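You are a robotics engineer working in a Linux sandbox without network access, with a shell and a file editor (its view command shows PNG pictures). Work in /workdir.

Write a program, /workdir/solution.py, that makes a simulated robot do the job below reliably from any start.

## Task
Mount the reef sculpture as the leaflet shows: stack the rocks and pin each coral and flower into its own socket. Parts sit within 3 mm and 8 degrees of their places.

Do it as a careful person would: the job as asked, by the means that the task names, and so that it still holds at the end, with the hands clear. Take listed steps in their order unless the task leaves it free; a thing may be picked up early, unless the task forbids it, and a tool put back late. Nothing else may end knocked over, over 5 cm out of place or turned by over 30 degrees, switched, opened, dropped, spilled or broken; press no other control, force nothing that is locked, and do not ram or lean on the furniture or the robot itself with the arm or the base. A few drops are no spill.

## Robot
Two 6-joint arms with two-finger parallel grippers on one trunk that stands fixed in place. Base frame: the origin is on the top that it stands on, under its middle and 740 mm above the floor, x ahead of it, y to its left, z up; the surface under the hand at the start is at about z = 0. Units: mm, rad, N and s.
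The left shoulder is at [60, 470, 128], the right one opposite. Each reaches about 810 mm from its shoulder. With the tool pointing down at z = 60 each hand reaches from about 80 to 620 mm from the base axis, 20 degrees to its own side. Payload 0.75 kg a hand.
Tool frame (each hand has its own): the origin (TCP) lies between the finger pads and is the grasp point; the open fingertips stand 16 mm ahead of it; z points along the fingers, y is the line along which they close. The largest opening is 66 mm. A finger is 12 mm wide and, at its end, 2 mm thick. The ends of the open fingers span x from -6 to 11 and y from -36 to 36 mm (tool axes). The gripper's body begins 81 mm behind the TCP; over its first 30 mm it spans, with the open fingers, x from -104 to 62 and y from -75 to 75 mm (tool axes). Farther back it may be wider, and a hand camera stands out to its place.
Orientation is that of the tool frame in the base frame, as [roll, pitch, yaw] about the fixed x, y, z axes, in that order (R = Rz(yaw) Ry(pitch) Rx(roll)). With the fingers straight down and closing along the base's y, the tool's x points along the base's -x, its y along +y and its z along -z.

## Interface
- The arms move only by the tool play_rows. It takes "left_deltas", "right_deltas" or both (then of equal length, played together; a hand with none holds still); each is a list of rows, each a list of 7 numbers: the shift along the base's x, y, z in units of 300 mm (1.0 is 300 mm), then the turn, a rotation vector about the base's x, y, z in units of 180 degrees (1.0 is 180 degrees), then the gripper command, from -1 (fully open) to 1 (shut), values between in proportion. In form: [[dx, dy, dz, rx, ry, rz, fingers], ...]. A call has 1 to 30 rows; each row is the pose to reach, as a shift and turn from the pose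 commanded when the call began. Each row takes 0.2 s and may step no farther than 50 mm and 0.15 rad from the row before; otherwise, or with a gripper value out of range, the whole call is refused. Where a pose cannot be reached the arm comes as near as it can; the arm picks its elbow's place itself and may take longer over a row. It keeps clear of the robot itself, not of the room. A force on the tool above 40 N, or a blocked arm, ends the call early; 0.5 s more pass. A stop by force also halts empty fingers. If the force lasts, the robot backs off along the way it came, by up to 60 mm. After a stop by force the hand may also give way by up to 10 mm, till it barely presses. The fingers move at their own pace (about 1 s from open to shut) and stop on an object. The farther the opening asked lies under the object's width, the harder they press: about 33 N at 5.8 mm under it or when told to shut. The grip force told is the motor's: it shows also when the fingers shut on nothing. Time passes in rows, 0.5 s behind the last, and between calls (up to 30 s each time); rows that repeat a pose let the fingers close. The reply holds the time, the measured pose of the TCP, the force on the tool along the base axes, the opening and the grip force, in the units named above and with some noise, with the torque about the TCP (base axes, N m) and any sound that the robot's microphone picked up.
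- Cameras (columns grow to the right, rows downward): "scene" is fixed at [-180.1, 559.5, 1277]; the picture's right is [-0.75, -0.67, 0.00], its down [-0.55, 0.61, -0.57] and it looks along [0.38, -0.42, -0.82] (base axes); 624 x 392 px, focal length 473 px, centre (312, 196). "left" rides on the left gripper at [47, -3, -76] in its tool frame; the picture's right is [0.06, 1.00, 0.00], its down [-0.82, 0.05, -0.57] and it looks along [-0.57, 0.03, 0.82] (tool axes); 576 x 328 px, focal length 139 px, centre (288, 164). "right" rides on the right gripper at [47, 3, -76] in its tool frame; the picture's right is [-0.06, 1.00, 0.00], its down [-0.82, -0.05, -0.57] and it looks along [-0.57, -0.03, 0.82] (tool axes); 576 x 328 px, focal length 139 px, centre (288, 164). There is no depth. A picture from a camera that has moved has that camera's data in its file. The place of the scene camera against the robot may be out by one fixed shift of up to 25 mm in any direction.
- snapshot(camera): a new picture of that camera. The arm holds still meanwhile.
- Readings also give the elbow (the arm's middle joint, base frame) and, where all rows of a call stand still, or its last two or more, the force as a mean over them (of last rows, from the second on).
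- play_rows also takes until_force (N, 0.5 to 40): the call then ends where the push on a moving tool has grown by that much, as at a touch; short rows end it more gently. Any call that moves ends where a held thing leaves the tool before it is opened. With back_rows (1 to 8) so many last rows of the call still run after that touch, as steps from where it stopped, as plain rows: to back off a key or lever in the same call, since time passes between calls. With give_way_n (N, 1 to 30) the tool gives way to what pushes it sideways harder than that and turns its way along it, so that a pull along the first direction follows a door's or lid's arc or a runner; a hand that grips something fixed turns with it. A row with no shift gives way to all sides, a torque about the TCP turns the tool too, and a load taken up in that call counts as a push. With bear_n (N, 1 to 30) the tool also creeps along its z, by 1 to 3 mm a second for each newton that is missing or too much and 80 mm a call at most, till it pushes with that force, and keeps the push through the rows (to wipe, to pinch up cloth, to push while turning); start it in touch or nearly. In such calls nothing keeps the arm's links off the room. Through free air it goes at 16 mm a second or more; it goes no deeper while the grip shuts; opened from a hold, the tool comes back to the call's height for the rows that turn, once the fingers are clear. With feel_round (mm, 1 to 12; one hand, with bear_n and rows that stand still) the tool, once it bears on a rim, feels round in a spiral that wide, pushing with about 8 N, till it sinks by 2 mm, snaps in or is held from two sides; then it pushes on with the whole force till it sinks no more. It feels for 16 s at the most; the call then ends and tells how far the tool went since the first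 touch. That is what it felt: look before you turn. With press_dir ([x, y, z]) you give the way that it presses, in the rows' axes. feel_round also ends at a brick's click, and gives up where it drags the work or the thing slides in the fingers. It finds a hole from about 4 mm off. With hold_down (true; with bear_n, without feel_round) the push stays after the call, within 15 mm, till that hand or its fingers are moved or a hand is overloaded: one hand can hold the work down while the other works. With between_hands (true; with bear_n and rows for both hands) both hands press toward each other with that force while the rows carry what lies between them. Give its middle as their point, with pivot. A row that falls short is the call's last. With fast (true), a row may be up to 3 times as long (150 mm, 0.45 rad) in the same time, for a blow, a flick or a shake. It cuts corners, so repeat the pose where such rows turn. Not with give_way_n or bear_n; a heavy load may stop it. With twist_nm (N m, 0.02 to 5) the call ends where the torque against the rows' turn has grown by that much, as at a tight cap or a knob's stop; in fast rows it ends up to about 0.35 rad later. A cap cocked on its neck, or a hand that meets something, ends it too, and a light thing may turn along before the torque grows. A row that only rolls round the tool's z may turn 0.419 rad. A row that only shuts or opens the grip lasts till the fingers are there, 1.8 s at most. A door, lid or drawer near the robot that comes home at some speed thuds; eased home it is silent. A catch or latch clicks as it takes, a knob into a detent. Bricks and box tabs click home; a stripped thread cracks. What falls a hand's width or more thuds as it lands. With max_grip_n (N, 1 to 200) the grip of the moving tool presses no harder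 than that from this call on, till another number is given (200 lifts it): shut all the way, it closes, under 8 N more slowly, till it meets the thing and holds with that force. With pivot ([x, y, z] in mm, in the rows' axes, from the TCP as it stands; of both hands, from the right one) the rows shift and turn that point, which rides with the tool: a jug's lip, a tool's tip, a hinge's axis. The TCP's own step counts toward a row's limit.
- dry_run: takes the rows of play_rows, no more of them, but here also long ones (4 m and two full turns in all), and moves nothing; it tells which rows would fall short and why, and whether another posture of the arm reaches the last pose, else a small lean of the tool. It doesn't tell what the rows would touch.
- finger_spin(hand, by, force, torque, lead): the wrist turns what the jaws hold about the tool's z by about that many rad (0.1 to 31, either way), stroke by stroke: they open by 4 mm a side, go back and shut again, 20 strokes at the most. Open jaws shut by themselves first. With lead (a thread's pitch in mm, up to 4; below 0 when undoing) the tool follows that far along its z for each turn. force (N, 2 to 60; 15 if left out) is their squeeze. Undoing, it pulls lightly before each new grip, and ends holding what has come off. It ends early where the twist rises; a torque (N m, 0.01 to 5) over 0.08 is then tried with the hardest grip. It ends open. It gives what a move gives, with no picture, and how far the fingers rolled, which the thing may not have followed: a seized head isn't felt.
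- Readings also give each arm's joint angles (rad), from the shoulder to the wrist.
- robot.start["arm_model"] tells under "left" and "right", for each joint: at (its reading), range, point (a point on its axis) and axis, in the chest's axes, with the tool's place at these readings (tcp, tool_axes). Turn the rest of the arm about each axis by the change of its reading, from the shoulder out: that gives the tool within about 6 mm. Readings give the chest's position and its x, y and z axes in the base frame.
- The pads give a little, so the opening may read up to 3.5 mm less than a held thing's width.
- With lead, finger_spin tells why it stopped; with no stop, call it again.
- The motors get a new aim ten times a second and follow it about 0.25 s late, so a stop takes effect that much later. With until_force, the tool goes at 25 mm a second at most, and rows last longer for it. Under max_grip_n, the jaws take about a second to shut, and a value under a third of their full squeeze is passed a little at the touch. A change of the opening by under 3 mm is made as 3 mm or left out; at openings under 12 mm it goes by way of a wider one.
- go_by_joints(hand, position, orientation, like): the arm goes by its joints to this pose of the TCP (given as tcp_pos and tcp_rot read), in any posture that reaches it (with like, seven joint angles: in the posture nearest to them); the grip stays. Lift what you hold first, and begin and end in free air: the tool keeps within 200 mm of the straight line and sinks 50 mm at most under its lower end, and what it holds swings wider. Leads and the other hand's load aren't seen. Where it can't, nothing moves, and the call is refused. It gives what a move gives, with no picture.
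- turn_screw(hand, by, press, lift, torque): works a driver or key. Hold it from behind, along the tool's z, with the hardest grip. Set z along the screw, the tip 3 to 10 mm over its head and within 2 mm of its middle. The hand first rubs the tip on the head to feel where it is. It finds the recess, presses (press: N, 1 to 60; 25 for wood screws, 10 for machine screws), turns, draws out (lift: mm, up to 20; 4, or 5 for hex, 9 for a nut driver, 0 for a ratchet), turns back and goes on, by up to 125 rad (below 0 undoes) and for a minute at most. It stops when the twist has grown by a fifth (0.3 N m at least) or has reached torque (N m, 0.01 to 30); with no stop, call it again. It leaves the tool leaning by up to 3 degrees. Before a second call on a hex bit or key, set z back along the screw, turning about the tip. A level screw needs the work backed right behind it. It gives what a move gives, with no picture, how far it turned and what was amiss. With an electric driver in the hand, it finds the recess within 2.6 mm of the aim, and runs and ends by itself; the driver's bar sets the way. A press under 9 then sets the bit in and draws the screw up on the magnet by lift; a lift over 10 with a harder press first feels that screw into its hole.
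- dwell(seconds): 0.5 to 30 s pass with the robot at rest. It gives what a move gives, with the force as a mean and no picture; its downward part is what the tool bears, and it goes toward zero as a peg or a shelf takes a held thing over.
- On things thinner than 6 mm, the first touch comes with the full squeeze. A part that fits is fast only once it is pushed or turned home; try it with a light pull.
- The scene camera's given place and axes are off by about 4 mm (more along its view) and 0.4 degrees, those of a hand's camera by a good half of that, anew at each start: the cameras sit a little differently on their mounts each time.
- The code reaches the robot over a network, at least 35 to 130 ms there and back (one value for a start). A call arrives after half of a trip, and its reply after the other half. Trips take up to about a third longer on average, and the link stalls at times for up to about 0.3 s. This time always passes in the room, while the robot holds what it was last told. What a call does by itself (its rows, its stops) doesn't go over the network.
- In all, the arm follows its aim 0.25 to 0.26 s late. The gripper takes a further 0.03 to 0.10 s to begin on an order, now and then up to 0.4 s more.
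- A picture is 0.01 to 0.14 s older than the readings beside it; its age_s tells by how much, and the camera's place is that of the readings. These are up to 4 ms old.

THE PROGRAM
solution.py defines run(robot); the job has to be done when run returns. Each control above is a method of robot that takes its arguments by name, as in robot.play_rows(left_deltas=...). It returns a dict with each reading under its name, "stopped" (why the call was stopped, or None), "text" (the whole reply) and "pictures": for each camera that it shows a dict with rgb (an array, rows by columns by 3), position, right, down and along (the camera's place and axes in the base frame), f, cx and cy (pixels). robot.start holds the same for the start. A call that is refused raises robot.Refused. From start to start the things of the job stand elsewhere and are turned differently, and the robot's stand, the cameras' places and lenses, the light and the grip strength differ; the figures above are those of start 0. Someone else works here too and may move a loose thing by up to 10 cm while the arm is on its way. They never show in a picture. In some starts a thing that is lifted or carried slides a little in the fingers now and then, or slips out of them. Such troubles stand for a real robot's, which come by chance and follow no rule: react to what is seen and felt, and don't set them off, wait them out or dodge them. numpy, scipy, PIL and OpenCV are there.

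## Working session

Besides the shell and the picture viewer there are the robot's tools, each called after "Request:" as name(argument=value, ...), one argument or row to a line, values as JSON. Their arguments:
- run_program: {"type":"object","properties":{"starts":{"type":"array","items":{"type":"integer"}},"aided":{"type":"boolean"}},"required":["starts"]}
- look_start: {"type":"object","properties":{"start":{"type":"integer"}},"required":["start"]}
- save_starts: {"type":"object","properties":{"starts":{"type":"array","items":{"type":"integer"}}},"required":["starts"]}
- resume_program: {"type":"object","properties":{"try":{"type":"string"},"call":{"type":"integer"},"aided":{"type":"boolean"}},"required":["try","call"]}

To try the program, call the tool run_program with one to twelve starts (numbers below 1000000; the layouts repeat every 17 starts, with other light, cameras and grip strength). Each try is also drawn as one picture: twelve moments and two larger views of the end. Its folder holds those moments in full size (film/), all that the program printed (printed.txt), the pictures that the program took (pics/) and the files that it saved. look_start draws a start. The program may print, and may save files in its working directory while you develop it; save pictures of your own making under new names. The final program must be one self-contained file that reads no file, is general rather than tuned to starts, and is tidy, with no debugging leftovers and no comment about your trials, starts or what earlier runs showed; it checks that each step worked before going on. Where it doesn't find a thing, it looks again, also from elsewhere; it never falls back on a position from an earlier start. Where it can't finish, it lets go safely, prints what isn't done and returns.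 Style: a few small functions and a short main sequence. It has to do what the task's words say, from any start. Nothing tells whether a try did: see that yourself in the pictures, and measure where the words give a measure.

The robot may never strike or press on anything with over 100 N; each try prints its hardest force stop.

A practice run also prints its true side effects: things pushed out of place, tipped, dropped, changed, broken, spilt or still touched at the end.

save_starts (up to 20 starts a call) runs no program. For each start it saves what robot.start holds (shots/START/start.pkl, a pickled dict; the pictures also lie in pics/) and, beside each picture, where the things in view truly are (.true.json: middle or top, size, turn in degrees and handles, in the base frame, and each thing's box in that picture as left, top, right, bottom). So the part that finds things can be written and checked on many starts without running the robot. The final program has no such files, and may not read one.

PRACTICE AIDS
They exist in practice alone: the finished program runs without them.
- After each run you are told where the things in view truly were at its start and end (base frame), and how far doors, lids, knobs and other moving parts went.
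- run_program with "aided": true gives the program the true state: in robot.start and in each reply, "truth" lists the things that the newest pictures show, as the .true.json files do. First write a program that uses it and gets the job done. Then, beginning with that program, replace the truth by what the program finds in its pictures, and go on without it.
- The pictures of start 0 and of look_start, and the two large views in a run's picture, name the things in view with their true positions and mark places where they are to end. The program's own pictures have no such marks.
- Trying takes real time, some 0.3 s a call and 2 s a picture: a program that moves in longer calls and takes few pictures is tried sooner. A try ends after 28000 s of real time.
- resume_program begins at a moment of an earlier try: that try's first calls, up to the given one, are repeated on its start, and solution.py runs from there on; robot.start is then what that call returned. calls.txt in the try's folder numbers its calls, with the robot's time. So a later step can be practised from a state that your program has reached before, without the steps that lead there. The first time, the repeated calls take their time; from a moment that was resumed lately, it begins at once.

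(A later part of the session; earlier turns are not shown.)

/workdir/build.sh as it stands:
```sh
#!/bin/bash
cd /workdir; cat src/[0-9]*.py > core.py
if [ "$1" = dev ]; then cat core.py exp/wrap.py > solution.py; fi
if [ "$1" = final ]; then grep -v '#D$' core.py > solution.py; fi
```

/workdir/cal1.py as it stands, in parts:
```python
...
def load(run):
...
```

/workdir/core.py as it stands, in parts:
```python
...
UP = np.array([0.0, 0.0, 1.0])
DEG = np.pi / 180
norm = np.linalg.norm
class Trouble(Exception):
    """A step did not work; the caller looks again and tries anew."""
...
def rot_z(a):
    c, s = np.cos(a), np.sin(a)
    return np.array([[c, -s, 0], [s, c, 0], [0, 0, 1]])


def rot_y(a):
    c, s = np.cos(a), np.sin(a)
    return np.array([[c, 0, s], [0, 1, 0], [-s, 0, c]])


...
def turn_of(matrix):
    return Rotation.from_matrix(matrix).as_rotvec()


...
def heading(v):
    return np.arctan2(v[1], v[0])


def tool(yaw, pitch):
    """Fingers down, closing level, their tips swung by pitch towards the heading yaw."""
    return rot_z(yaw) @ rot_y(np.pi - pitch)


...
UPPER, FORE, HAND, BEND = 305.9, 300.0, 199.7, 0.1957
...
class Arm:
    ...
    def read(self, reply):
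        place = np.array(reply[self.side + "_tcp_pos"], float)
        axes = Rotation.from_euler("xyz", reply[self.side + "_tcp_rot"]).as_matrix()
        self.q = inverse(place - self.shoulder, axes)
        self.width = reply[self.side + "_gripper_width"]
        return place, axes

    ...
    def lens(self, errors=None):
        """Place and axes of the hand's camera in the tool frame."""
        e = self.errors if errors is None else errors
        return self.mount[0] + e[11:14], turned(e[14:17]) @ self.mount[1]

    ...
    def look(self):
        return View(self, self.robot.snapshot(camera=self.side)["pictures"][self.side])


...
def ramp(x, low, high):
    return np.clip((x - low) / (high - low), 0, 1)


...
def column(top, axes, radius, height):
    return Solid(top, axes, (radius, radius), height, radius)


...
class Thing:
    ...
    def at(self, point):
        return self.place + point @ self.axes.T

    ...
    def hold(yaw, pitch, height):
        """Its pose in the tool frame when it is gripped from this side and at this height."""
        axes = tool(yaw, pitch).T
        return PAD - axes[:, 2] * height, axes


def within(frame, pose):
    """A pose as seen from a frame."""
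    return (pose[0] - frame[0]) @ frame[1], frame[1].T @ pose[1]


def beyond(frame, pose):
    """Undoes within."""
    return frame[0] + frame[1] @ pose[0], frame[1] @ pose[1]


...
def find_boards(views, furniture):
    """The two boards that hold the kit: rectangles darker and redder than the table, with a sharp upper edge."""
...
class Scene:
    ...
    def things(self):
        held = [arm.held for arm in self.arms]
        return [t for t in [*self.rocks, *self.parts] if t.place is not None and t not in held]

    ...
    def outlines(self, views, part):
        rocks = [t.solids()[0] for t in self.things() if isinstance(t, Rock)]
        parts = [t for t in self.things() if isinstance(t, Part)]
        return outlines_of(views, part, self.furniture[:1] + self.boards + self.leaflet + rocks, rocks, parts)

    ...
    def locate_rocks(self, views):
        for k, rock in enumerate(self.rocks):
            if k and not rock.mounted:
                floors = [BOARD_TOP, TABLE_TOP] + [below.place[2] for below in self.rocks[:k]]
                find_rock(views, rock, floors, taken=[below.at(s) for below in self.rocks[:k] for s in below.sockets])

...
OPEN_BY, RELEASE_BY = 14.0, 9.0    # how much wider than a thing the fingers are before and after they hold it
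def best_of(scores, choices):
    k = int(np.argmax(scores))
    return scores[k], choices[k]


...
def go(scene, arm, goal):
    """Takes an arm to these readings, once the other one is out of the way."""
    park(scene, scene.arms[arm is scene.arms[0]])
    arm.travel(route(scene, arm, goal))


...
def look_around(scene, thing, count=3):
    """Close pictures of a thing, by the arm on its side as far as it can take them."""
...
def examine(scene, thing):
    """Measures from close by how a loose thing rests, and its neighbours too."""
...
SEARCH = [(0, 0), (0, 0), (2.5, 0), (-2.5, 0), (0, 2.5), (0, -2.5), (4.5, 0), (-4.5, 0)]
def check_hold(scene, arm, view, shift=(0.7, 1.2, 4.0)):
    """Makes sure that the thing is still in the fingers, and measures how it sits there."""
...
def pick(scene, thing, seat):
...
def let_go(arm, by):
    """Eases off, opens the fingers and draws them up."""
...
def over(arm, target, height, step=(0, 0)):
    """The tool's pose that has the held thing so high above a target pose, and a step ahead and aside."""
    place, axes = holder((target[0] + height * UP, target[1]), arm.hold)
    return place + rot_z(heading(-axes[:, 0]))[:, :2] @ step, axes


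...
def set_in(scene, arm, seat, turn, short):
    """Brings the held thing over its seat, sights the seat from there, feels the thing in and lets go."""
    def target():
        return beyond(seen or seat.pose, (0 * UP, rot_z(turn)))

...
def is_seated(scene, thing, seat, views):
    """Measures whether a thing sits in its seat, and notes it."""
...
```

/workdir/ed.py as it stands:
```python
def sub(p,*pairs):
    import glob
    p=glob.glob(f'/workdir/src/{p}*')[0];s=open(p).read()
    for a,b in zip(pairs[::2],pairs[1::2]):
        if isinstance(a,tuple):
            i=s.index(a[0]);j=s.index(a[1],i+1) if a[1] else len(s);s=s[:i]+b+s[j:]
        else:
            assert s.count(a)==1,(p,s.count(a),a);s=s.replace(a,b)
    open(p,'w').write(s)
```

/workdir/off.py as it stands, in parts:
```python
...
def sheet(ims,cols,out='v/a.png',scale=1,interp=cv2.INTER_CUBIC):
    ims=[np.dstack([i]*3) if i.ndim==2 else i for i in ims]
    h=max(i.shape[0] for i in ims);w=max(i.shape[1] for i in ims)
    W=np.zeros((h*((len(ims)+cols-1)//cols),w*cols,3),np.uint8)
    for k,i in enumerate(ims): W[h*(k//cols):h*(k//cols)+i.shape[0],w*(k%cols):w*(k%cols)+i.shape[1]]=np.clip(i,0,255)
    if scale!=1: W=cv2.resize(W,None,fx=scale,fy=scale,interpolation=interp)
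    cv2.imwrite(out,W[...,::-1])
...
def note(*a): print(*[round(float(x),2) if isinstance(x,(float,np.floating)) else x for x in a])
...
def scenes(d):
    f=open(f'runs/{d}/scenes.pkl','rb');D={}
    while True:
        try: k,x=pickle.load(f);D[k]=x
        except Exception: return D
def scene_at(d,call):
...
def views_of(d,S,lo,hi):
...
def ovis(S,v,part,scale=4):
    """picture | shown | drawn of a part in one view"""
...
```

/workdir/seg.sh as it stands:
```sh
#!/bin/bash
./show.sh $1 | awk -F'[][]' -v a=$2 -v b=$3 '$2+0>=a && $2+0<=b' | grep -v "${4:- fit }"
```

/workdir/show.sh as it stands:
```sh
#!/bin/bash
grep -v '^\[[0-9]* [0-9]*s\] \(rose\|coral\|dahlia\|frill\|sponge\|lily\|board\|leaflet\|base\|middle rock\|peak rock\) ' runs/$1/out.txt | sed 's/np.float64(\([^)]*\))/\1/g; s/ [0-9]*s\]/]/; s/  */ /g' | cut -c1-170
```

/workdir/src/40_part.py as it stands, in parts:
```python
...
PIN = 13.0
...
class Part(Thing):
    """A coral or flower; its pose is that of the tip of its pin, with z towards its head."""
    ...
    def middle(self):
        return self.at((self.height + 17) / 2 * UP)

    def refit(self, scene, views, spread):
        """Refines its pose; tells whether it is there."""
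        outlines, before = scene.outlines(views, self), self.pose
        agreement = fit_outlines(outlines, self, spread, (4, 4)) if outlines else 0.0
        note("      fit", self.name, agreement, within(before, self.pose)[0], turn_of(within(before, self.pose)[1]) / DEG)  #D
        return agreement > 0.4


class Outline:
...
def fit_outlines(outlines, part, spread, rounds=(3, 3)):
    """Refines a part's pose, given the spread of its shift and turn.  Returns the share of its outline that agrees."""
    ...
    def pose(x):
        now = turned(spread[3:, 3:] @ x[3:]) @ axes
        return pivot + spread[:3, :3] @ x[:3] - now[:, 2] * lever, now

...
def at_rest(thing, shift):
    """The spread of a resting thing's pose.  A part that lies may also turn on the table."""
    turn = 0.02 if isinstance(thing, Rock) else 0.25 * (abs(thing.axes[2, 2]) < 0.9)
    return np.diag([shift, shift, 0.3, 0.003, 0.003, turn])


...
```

View /workdir/v/a.png

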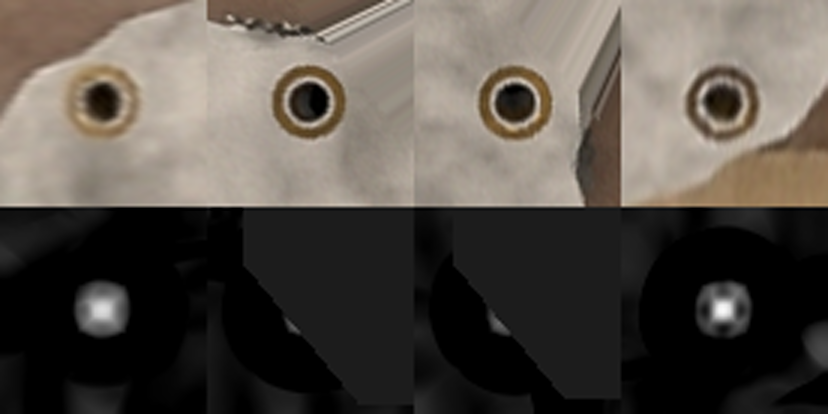

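```bash
cd /workdir; export OMP_NUM_THREADS=1 OPENBLAS_NUM_THREADS=1; python3 - <<'E'
from ed import sub
sub('35','''    if score[i, j] < 0.12 or min(i, j) == 0 or max(i, j) == len(score) - 1:
''','''    if score[i, j] < 0.15 or not np.pad(score, 2)[i:i + 5, j:j + 5].all():
''')
sub('10','span = min(norm(wrist), UPPER + FORE - 0.01)','span = np.clip(norm(wrist), 10, UPPER + FORE - 0.01)')
sub('60','''    return best_of(scores - [0.5 * short for _, short in ways] - 0.06 * abs(lean - 38) * part, ways)
''','''    blind = 0.06 * abs(lean - 38) + 6 * ramp(lean, 10, -5)    # from behind, the camera sees neither pin nor socket
    return best_of(scores - [0.5 * short for _, short in ways] - blind * part, ways)
''','merit -= 0.4 * sides[:, 2] * isinstance(thing, Part)','merit -= 0.4 * abs(sides @ thing.axes[:, 2]) * isinstance(thing, Part)')
sub('70','''    if not found:
        raise Trouble(f"the {thing.name} is not where it was")
''','''    if not found:
        raise Trouble(f"the {thing.name} is not where it was")
    return views
''','''    examine(scene, thing)
    arm, hold''','''    views = examine(scene, thing)
    arm, hold''',
'''    expected = thing.place
    if not thing.refit(scene, [arm.look()], at_rest(thing, 3)) or norm(thing.place - expected) > 8:
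''','''    expected, view = thing.middle(), arm.look()
    thing.refit(scene, [view, *views], at_rest(thing, 3))
    if not thing.refit(scene, [view], np.minimum(at_rest(thing, 3), np.diag([3, 3, 3, 1, 1, 0.04]))) or norm(thing.middle() - expected) > 8:
''',
'def shows(scene, arm, q, point):','def shows(scene, arm, q, point, margin):','arm.lens())[0], 6)','arm.lens())[0], margin)',
'if shows(scene, arm, view.q, socket) else None','if shows(scene, arm, view.q, socket, 3) else None',
'note("      ring", shows(scene, arm, view.q, socket)','note("      ring", shows(scene, arm, view.q, socket, 3)',
'shows(scene, arm, q, target[0] + PIN * UP):','shows(scene, arm, q, target[0] + PIN * UP, 7):')
sub('50','''        self.boards = find_boards(views, self.furniture[1:])
''','','''            self.locate_rocks(views)
''','''            self.boards = find_boards(views, self.furniture[1:])
            self.locate_rocks(views)
''',"the cameras' colours, the boards and the plan","the cameras' colours and the plan")
E
./build.sh; cat > s1.py <<'E'
from off import *
import glob,re
core.note=lambda *a:0
for d in sys.argv[1:]:
    D=sorted(scenes(d));T=open(f'runs/{d}/out.txt',errors='ignore').read()
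    end=int(re.findall(r'\[(\d+) \d+s\] +covered',T)[-1]);c=max(k for k in D if k<end-8)
    if ':' in d: pass
    S=scene_at(d,c);V=list(views_of(d,S,c,end).values());o=[]
    for s in S.seats[2:]:
        t=s.thing
        if not t or t.name=='lily': continue
        t.pose=s.pose;m=t.middle();n=len([x for x in S.outlines(V,t) if x.range<160])
        ok=t.refit(S,V,np.diag([2,2,3,0.06,0.06,0]));off=t.middle()-m
        o.append(f"{t.name[0]}{n}{'' if ok else '!'}:{norm(off[:2]):.1f}/{off[2]:.1f}/{np.degrees(np.arccos(t.axes[2,2])):.0f}");t.pose=s.pose
    print(d,len(V),' '.join(o))
E
python3 s1.py 021_start{1,3,4,6,8,10,11,12,14,16}
```

```text
021_start1 27 r3:0.9/-0.1/1 c4:0.2/-0.1/3 s3:1.2/0.9/0 f4:1.8/-0.9/4 d4:1.6/0.8/2 d4:1.5/-0.6/1 c2:0.8/1.2/2 s3:2.6/-0.3/2 f3:0.7/0.1/2 r1:0.6/0.9/3 f5:2.1/-0.3/1 r5:0.9/-0.4/6 r5:1.5/0.4/2 s5:2.1/-0.8/1 c5:1.6/-0.1/3 d1:1.7/0.3/3
021_start3 23 r2:0.6/0.5/1 c3:0.7/-0.0/1 s1:1.1/1.2/0 f3:1.4/-0.2/1 d2:1.4/1.1/1 d2:0.1/0.2/1 c2:1.1/0.6/2 s3:0.2/1.0/5 f2:0.5/-0.1/2 r3:1.0/0.3/2 f4:2.1/-0.5/0 r5:2.0/0.2/3 r3:0.4/0.4/6 s5:0.6/0.9/1 c3:0.3/0.3/1 d5:0.2/0.3/1
021_start4 31 r2:1.0/-0.5/3 c3:1.4/-1.0/2 s4:1.3/-1.4/2 f3:1.9/-0.7/0 d3:1.6/-1.1/1 d4:2.2/-0.2/1 c2:2.1/-1.4/2 s3:3.2/-0.4/1 f1:2.5/-1.1/1 r2:1.9/-0.5/3 f5:1.1/-1.6/1 r5:0.4/-0.4/4 r5:0.8/-0.9/5 s5:1.3/0.1/1 c5:2.0/-1.0/1 d5:1.5/-0.5/1
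021_start6 23 r1:0.4/-0.0/3 c3:0.5/-0.1/1 s4:1.3/0.5/1 f3:0.1/-0.3/1 d4:0.6/-0.1/1 d3:0.2/0.2/0 c2:0.4/-0.3/0 s2:0.4/0.2/1 f3:0.9/-0.4/2 r1:1.4/0.7/3 f5:0.4/-0.6/2 r5:0.7/-0.6/2 r4:1.1/0.6/4 s3:0.7/-0.8/0 c4:1.2/0.2/1 d2:0.5/-0.1/1
021_start8 29 r3:0.8/-0.0/3 c5:0.2/-0.6/1 s3:0.2/-0.3/1 f3:0.2/-0.5/0 d3:0.2/0.0/2 d3:0.4/-0.4/1 c3:0.1/-0.5/1 s5:0.3/-0.3/2 f2:0.5/-0.0/3 r5:0.3/-0.1/1 f5:0.7/-0.7/1 r5:1.1/-0.1/1 r3:0.8/-0.3/3 s5:1.0/-0.3/1 c3:0.2/-0.3/1 d5:0.5/-0.2/0
021_start10 23 r2:2.1/-0.0/4 c2:0.4/-0.5/2 s3:1.3/-0.1/2 f3:0.6/-1.2/1 d3:2.0/-0.0/1 d3:0.6/-1.0/1 c3:1.4/-0.1/1 s2:0.5/-1.0/0 f3:1.7/-0.8/1 r1:1.6/0.3/1 f5:2.2/-0.9/2 r4:3.2/-0.6/8 r2:1.9/0.6/2 s3:2.4/-0.8/2 c3:2.0/0.0/2 d2:1.6/0.1/1
021_start11 25 r2:2.7/0.5/2 c4:1.8/0.1/3 s3:2.3/-0.2/1 f3:1.5/-0.3/1 d3:2.0/0.4/1 d4:1.9/0.2/1 c3:1.5/0.1/2 s3:2.2/-0.0/1 f2:2.5/0.3/1 r0:2.1/1.0/4 f5:3.0/-1.1/2 r5:1.6/-0.2/3 r4:2.9/0.1/2 s4:1.6/0.0/1 c4:2.6/0.1/3 d0:2.4/0.7/2
021_start12 25 r3:0.9/0.1/3 c4:0.5/0.7/2 s5:0.5/0.2/1 f3:0.1/0.5/2 d4:0.4/0.2/0 d4:0.4/0.9/1 c2:0.6/0.4/0 s1:1.2/1.7/1 f4:0.6/0.4/1 r1:0.8/1.9/5 f5:0.3/-0.2/1 r5:1.6/0.2/6 r5:0.3/0.2/1 s4:0.4/0.3/1 c5:0.9/-0.2/2 d3:0.7/-0.5/0
021_start14 25 r2:0.7/0.3/3 c4:1.1/0.0/2 s3:0.9/0.2/1 f3:1.0/-0.1/2 d5:1.6/0.3/1 d3:0.9/0.3/1 c3:1.3/0.3/1 s1:1.5/-0.0/1 f3:1.4/0.2/2 r1:2.0/1.3/5 f5:2.0/-0.9/2 r5:1.1/-0.3/3 r5:2.6/0.3/3 s4:0.8/-0.2/0 c5:2.1/-0.2/2 d2:1.8/-0.1/2
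021_start16 25 r3:0.3/0.4/1 c3:0.9/0.3/2 s4:1.3/-0.2/1 f3:0.2/0.2/1 d2:1.5/0.5/1 d3:1.0/1.1/1 c3:1.0/0.5/2 s5:0.4/0.6/1 f4:0.3/0.2/2 r5:0.4/0.3/2 f5:1.3/-0.6/1 r5:1.9/-0.1/1 r5:0.7/-0.6/4 s5:0.6/0.1/1 c5:0.6/-0.8/2 d5:0.3/-0.2/2
```

```bash
cd /workdir; export OMP_NUM_THREADS=1 OPENBLAS_NUM_THREADS=1; python3 - <<'E'
from ed import sub
sub('30','(points > [-60, -620, 0]) & (points < [780, 620, 330])','(points > [-60, -660, 0]) & (points < [780, 660, 330])')
sub('70',('''    for seat in scene.seats:
        for thing in scene.things():''','def look_around'),'''    for seat in scene.seats:
        if not seat.thing and not any(arm.held for arm in scene.arms):
            recheck(scene, seat)


def recheck(scene, seat):
    """Looks whether a seat is filled after all: by a thing that was seen at it, or by a part that was seen nowhere."""
    loose = [thing for thing in scene.things() if thing.name == seat.name and not thing.mounted]
    for thing in loose or [Part(seat.name, *seat.pose)]:
        before = thing.pose
        if norm(thing.place - seat.pose[0]) < 6 and is_seated(scene, thing, seat, look_around(scene, thing)):
            scene.parts += [thing] * (not loose)
            return
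        thing.pose = before


''',
'''        there = thing.refit(scene, views, np.diag([0.6, 0.6, 3, 0.01, 0.01, 0]))
        note("seated", thing.name, there, thing.place - seat.pose[0])  #D
        thing.mounted = there and thing.place[2] - seat.pose[0][2] < 3
''','''        expected = thing.middle()
        there = thing.refit(scene, views, np.diag([2, 2, 3, 0.06, 0.06, 0]))
        note("seated", thing.name, there, thing.middle() - expected)  #D
        thing.mounted = there and norm((thing.middle() - expected) / [5, 5, 3.3]) < 1
''',
'''    """Brings the held thing over its seat, sights the seat from there, feels the thing in and lets go."""''',
'''    """Sights the seat past the held thing, feels the thing in and lets go.  Tells whether it went in at once."""''',
'    for step in SEARCH:\n','    for tries, step in enumerate(SEARCH):\n',
'''            thing.pose = target()
            return let_go(arm, RELEASE_BY)
''','''            thing.pose, off = target(), arm.pose()[0] - over(arm, target(), short)[0]
            let_go(arm, RELEASE_BY)
            return not tries and norm(off) < 3.5
''')
sub('90','''    set_in(scene, arm, seat, *way)
    if not (isinstance(thing, Part) and thing.name != "lily" and is_seated(scene, thing, seat, [arm.look()])
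''','''    smooth = set_in(scene, arm, seat, *way)
    if not (smooth and isinstance(thing, Part) and thing.name != "lily" and is_seated(scene, thing, seat, [arm.look()])
''')
E
./build.sh dev; for a in "11 703 711" "12 423 431" "14 457 465" "14 588 597" "8 239 247" "4 949 957"; do set -- $a; echo "-- $1"; ./seg.sh 021_start$1 $2 $3 XXX | grep -v 'seated\|dropped\| in \|TROUBLE\|====='| tail -4; done
```

```text
-- 11
[709] frill [(0.77, 0)]
[709] examined frill True [ 415. -511.7 -0.1] 0 -98
[709] grip frill right score 9.27 pick 7.1 hold 30.0 46.0
[711] fit frill 0.0 [ 5.3 -0.2 -0.2] [ 0. 0. -0.]
-- 12
[423] fit frill 0.91 [0.1 0.3 1.6] [ 0.1 0. -0. ]
[431] sponge [(0.13, 0)]
[431] examined sponge False [ 647.5 -329.4 0.5] 0 32
-- 14
[463] rose [(0.72, 180), (0.63, 58), (0.63, 58), (0.62, 58)]
[463] examined rose True [ 167. -391.4 32.9] 180 -176
[463] grip rose right score -3.65 pick -4.48 hold 150.0 39.0
[465] fit rose 0.0 [-0. -0. 0.1] [-0. -0. -0.]
-- 14
[597] rose [(0.0, 58), (0.0, 58), (0.0, 90), (0.0, 90)]
[597] examined rose False [ 198. -126.3 2.2] 58 152
-- 8
[240] fit rose 0.89 [-0.3 0.3 0.1] [ 0.1 0. -0. ]
[247] frill [(0.09, 0)]
[247] examined frill False [ 639.2 -276.4 0. ] 0 27
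-- 4
[951] fit dahlia 0.85 [ 0.7 -0.7 0.8] [-0.1 -0.1 -0. ]
[957] rose [(0.0, 90), (0.0, 0), (0.0, 58), (0.0, 90)]
[957] examined rose False [ 394.5 -362.4 15.5] 90 -46
```

```bash
cd /workdir; export OMP_NUM_THREADS=1 OPENBLAS_NUM_THREADS=1; cat > mv.py <<'E'
from off import *
# jumps of loose things in the truth, with the hands' state
d,name,lo,hi=sys.argv[1],sys.argv[2],int(sys.argv[3]),int(sys.argv[4]);f=open(f'runs/{d}/log.pkl','rb');seen=[]
for k in range(hi+1):
    n,kw,r=pickle.load(f)
    for t in r.get('truth') or []:
        c=np.array(t['centre'])
        if name in t['name'] and all(norm(c-s)>2.5 for s in seen):
            seen.append(c)
            if k>=lo: print(k,c.round().astype(int).tolist(),end='; ')
print()
E
python3 mv.py 021_start14 rose 455 600;  ./seg.sh 021_start14 563 590 | grep -v dropped;  ./seg.sh 021_start3 205 262 | grep -v dropped | head -32; python3 mv.py 021_start3 rose 215 262
```

```text
464 [138, -329, 17]; 581 [137, -330, 31]; 582 [136, -332, 51]; 584 [183, -121, 61]; 585 [184, -124, 45]; 586 [182, -124, 36]; 587 [183, -124, 28]; 588 [183, -124, 20]; 590 [203, -152, 11]; 591 [204, -159, 11]; 
[565] ===== rose base [-85.6 -34.3 -13. ]
[571] rose [(0.84, 180), (0.71, 58), (0.69, 58), (0.68, 58)]
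[571] examined rose True [ 135. -331.4 32.9] 180 -125
[571] grip rose right score 1.66 pick 0.8 hold 140.0 46.0
[579] at grip [0.4 0.9 0. ]
[583] hold [-0.8 -0.6 0.7] [-0. -0.5 -0. ] 32.0
[583] seat plan -inf None
[583] lay 4.87 [ 183.8 -141.3 21.7] [-0.2 1. -0.2]
[210] ===== rose base [ 85.6 34.3 -13. ]
[216] rose [(0.6, 90), (0.6, 90), (0.6, 58), (0.59, 58)]
[216] examined rose True [198.1 64.1 15.9] 90 142
[216] grip rose left score 7.11 pick 5.43 hold 50.0 46.0
[226] at grip [-0.6 0. 1.1]
[230] hold [-0.3 -1.3 -1.4] [-0.2 -5.9 0.2] 33.0
[230] seat plan 5.45 (3.839724354387525, 0.0)
[232] hold [-3. -2.8 -0.9] [-0.1 -7.3 0.1] 33.0
[232] ring True [-0. -0. 0.]
[236] hold [-3.7 -3.3 -1.5] [-0.2 -9.3 0.2] 33.0
[236] ring True [-0.2 -0. -0. ]
[240] over (0, 0) [ 0.1 0.3 19.2]
[242] held up [ 0.9 -0. 12.1]
[247] hold [-2.6 -2.2 -0.7] [-0.1 -7.8 0.2] 33.0
[247] ring True [-0.2 -0. -0. ]
[249] over (0, 0) [ 0. -0. 15.6]
[251] held up [ 0. -0. 11.5]
[256] hold [-1.3 -0.9 0.5] [-0. -4.2 0.1] 33.0
[256] ring False None
[258] over (2.5, 0) [-0. -0. 14.8]
[260] held up [ 0.2 -0.2 12.1]
215 [185, 74, 11]; 228 [183, 74, 25]; 229 [183, 75, 42]; 231 [435, 90, 96]; 233 [436, 94, 81]; 234 [435, 93, 76]; 237 [435, 92, 67]; 241 [437, 93, 59]; 244 [436, 94, 86]; 248 [437, 94, 66]; 249 [437, 94, 63]; 255 [438, 94, 77]; 258 [435, 92, 62]; 
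```

```bash
cd /workdir; export OMP_NUM_THREADS=1 OPENBLAS_NUM_THREADS=1; ./seg.sh 021_start3 217 300 XXX | grep ' fit ' | cut -c1-70| head -8; ./seg.sh 021_start4 470 720 XXX | grep -v dropped | grep 'rose \[(\|examined\|grip\|lay\|TROUB' | head -20;  python3 - <<'E'
from off import *
d='021_start3';S=scene_at(d,210);V=views_of(d,S,211,216)
t=min(S.parts,key=lambda p:norm(p.place[:2]-[190,70]));print(t.place,t.axes[:,2])
ims=[]
for pose in ((np.array([198.1,64.1,15.9]),rot_z(142*DEG)@rot_y(90*DEG)),(np.array([196,66,2.5]),rot_z(142*DEG)@rot_y(58*DEG))):
    t.pose=pose;print(fit_outlines(S.outlines(list(V.values()),t),t,at_rest(t,5),(3,3,3)),t.place)
    ims+=[ovis(S,v,t,3) for v in V.values()]
sheet([i for i in ims if i is not None],3)
E
```

```text
[220] fit rose 0.7 [ 0. 2. -0.4] [17.6 -0. -0. ]
[230] fit rose 0.72 [ 1.4 1. -0.9] [ 0.3 -5.9 0. ]
[232] fit rose 0.78 [ 4.1 0.2 -0.9] [ 0.1 -7.3 0.1]
[236] fit rose 0.82 [ 5. 0.1 -1.4] [ 0.3 -9.3 0. ]
[247] fit rose 0.87 [ 3.4 0. -0.7] [ 0.2 -7.8 -0. ]
[256] fit rose 0.89 [ 1.5 -0.1 0.5] [ 0.1 -4.2 0. ]
[265] fit rose 0.89 [ 0.6 -0.2 0.2] [ 0. -2. -0.]
[274] fit rose 0.9 [ 0.4 -0.1 -0. ] [-0. -1.1 -0. ]
[490] rose [(0.84, 0), (0.72, 58), (0.72, 58), (0.71, 58)]
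[490] rose [(0.9, 0), (0.68, 58), (0.68, 58), (0.68, 58)]
[490] examined rose True [ 87.3 -338. 0. ] 0 -85
[490] grip rose right score 5.51 pick 6.16 hold -15.0 46.0
[498] at grip [-0.3 -0.9 -0.7]
[579] TROUBLE the rose does not go in
[720] TROUBLE the rose does not go in
[189.33  56.16   2.54] [-0.42 -0.73  0.53]
0.7512971979375347 [195.55  64.68  15.63]
0.8773800307160997 [190.04  66.26   2.55]
```

View /workdir/v/a.png

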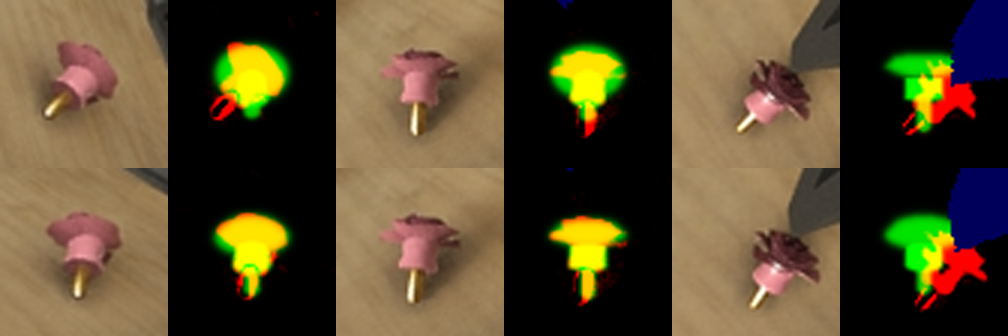

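```bash
cd /workdir; export OMP_NUM_THREADS=1 OPENBLAS_NUM_THREADS=1; python3 - <<'E'
from off import *
d='021_start3';f=open(f'runs/{d}/log.pkl','rb');S=scene_at(d,210)
for k in range(224):
    n,kw,r=pickle.load(f)
    if k>=205:
        for a in S.arms: a.read(r)
        print(k,n[:4],r['time'],[(t['centre'],t.get('turn_deg',t.get('turn'))) for t in r.get('truth') or [] if 'rose' in t['name'] and norm(np.array(t['centre'][:2])-[190,70])<50],[a.pose()[0].round().tolist() for a in S.arms])
E
```

```text
205 play 311.6 [([179.0, 43.0, 25.0], None)] [[300.0, 469.0, 261.0], [175.0, 32.0, 39.0]]
206 play 312.9 [([179.0, 44.0, 18.0], None)] [[300.0, 469.0, 261.0], [175.0, 33.0, 32.0]]
207 play 314.5 [([179.0, 44.0, 11.0], None)] [[300.0, 469.0, 261.0], [175.0, 33.0, 24.0]]
208 play 315.6 [([179.0, 45.0, 11.0], None)] [[300.0, 469.0, 261.0], [175.0, 34.0, 25.0]]
209 play 316.8 [([178.0, 46.0, 11.0], None)] [[300.0, 469.0, 261.0], [175.0, 33.0, 25.0]]
210 play 319.2 [([176.0, 72.0, 11.0], None)] [[300.0, 469.0, 261.0], [175.0, 33.0, 58.0]]
211 play 324.5 [([176.0, 73.0, 11.0], None)] [[300.0, 469.0, 261.0], [196.0, 10.0, 75.0]]Traceback (most recent call last):
  File "<stdin>", line 6, in <module>
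  File "/workdir/core.py", line 140, in read
    place = np.array(reply[self.side + "_tcp_pos"], float)
                     ~~~~~^^^^^^^^^^^^^^^^^^^^^^^^
KeyError: 'left_tcp_pos'
```

```bash
cd /workdir; export OMP_NUM_THREADS=1 OPENBLAS_NUM_THREADS=1; python3 - <<'E'
from off import *
d='021_start3';f=open(f'runs/{d}/log.pkl','rb');S=scene_at(d,210)
for k in range(224):
    n,kw,r=pickle.load(f)
    if k>=211:
        if 'time' in r and 'left_tcp_pos' in r: [a.read(r) for a in S.arms]
        print(k,n[:4],r.get('time'),[(t['centre'],[v for q,v in t.items() if 'turn' in q]) for t in r.get('truth') or [] if 'rose' in t['name'] and norm(np.array(t['centre'][:2])-[190,70])<50],[a.pose()[0].round().tolist() for a in S.arms])
E
```

```text
211 play 324.5 [([176.0, 73.0, 11.0], [])] [[300.0, 469.0, 261.0], [196.0, 10.0, 75.0]]
212 snap None [([176.0, 73.0, 11.0], [])] [[300.0, 469.0, 261.0], [196.0, 10.0, 75.0]]
213 play 328.1 [([176.0, 73.0, 11.0], [])] [[300.0, 469.0, 261.0], [196.0, 37.0, 82.0]]
214 snap None [([176.0, 73.0, 11.0], [])] [[300.0, 469.0, 261.0], [196.0, 37.0, 82.0]]
215 play 331.1 [([185.0, 74.0, 11.0], [])] [[300.0, 469.0, 261.0], [152.0, 61.0, 57.0]]
216 snap None [([185.0, 74.0, 11.0], [])] [[300.0, 469.0, 261.0], [152.0, 61.0, 57.0]]
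217 play 337.9 [([185.0, 74.0, 11.0], [])] [[300.0, 469.0, 261.0], [301.0, -469.0, 262.0]]
218 play 344.8 [([185.0, 74.0, 11.0], [])] [[214.0, 100.0, 77.0], [300.0, -470.0, 261.0]]
219 play 346.0 [([185.0, 74.0, 11.0], [])] [[172.0, 83.0, 62.0], [300.0, -470.0, 261.0]]
220 snap None [([185.0, 74.0, 11.0], [])] [[172.0, 83.0, 62.0], [300.0, -470.0, 261.0]]
221 play 348.8 [([185.0, 74.0, 11.0], [])] [[176.0, 92.0, 52.0], [300.0, -470.0, 261.0]]
222 play 350.1 [([185.0, 74.0, 11.0], [])] [[177.0, 91.0, 44.0], [300.0, -470.0, 261.0]]
223 play 351.1 [([185.0, 74.0, 11.0], [])] [[177.0, 92.0, 42.0], [300.0, -470.0, 261.0]]
```

```bash
cd /workdir; export OMP_NUM_THREADS=1 OPENBLAS_NUM_THREADS=1; python3 - <<'E'
from ed import sub
sub('40','''    entry = PIN

''','''    entry = PIN
    rolled = False    # whether it may have rolled since it was last seen

''','''        return [column(self.at(self.height * UP), self.axes, self.width / 2, self.height - self.neck),
                column(self.at(self.neck * UP), self.axes, 8.5, self.neck - PIN),
                column(self.at(PIN * UP), self.axes, 3, PIN)]
''','''        return [column(self.at(self.height * UP), self.axes, self.width / 2, self.height - self.neck),
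                column(self.at(self.neck * UP), self.axes, 8.5, self.neck - PIN),
                column(self.at(PIN * UP), self.axes, 3, PIN)] + [column(self.middle() + 18 * UP, np.eye(3), 60, 40)] * self.rolled
''')
sub('70','''    thing.pose = pose
    let_go(arm, OPEN_BY)
''','''    thing.pose = pose
    let_go(arm, OPEN_BY)
    thing.rolled = True
''','''        guess = thing.middle()
''','''        guess, thing.rolled = thing.middle(), False
''','min([50] + [norm','min([110] + [norm',
('    thing.pose = beyond(view.tool, arm.hold)\n','def pick('),'''    spread = np.kron(np.eye(2), rot_z(heading(view.tool[1][:, 1]))) * [0.7, 1.2, 4.0, 0.05, 0.02, 0.02]
    for _ in range(8):
        thing.pose = before = beyond(view.tool, arm.hold)
        if not thing.refit(scene, [view], spread):
            note("      hold not seen")  #D
            return
        note("      hold", thing.place - before[0], turn_of(within(view.tool, thing.pose)[1] @ arm.hold[1].T) / DEG, arm.width)  #D
        arm.hold = within(view.tool, thing.pose)
        if norm(turn_of(thing.axes @ before[1].T)) < 2.5 * DEG:
            return


''','def check_hold(scene, arm, view, shift=(0.7, 1.2, 4.0)):','def check_hold(scene, arm, view):')
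E
./build.sh dev; python3 - <<'E'
import re,glob,numpy as np
from collections import defaultdict
D=defaultdict(list)
for f in glob.glob('runs/021*/out.txt'):
    name=None
    for l in open(f,errors='ignore'):
        m=re.search(r'\] grip (\w+).*hold (-?[\d.]+)',l)
        if m: name=m[1];hp=float(m[2]);n=0
        m=re.search(r'hold \[(.*?)\] \[(.*?)\]',l)
        if m and n==0: D[name].append(float(m[2].split()[1]));n=1
for k,v in D.items(): print(k,len(v),np.round(np.percentile(v,[0,10,50,90,100]),1))
E
python3 - <<'E'
from off import *
d='021_start3';S=scene_at(d,230);a=[a for a in S.arms if a.held][0];v=views_of(d,S,232,232)[232];check_hold(S,a,v)
E
```

```text
peak 12 [0. 0. 0. 0. 0.]
rose 57 [-5.9 -0.9  0.7  2.4  4.6]
frill 38 [-2.9 -0.9  0.3  1.7  5.7]
coral 37 [-1.7 -0.6  0.1  0.9  2.1]
sponge 37 [-8.1 -2.  -0.4  0.8  2.1]
dahlia 38 [-3.4 -1.4 -0.4  0.4  0.8]
lily 12 [-3.1 -2.4 -1.2 -0.   0. ]
middle 9 [-1.1 -1.  -0.4  2.3  3.3]
      fit rose 0.78 [ 4.12  0.23 -0.86] [ 0.13 -7.33  0.05]
      hold [-2.99 -2.83 -0.9 ] [-0.09 -7.33  0.06] 33.0
      fit rose 0.82 [ 4.83  0.15 -1.07] [ 0.12 -9.16  0.08]
      hold [-3.67 -3.29 -0.49] [-0.09 -9.16  0.04] 33.0
      fit rose 0.88 [ 3.45  0.03 -0.98] [ 0.09 -8.08  0.08]
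      hold [-2.72 -2.34  0.  ] [-0.07 -8.09  0.02] 33.0
      fit rose 0.9 [ 1.48  0.02 -0.2 ] [ 0.06 -3.67  0.04]
      hold [-1.08 -0.94  0.42] [-0.05 -3.67  0.01] 33.0
      fit rose 0.91 [ 0.83 -0.02 -0.12] [ 0.06 -1.86  0.02]
      hold [-0.62 -0.49  0.28] [-0.06 -1.86  0.01] 33.0
```

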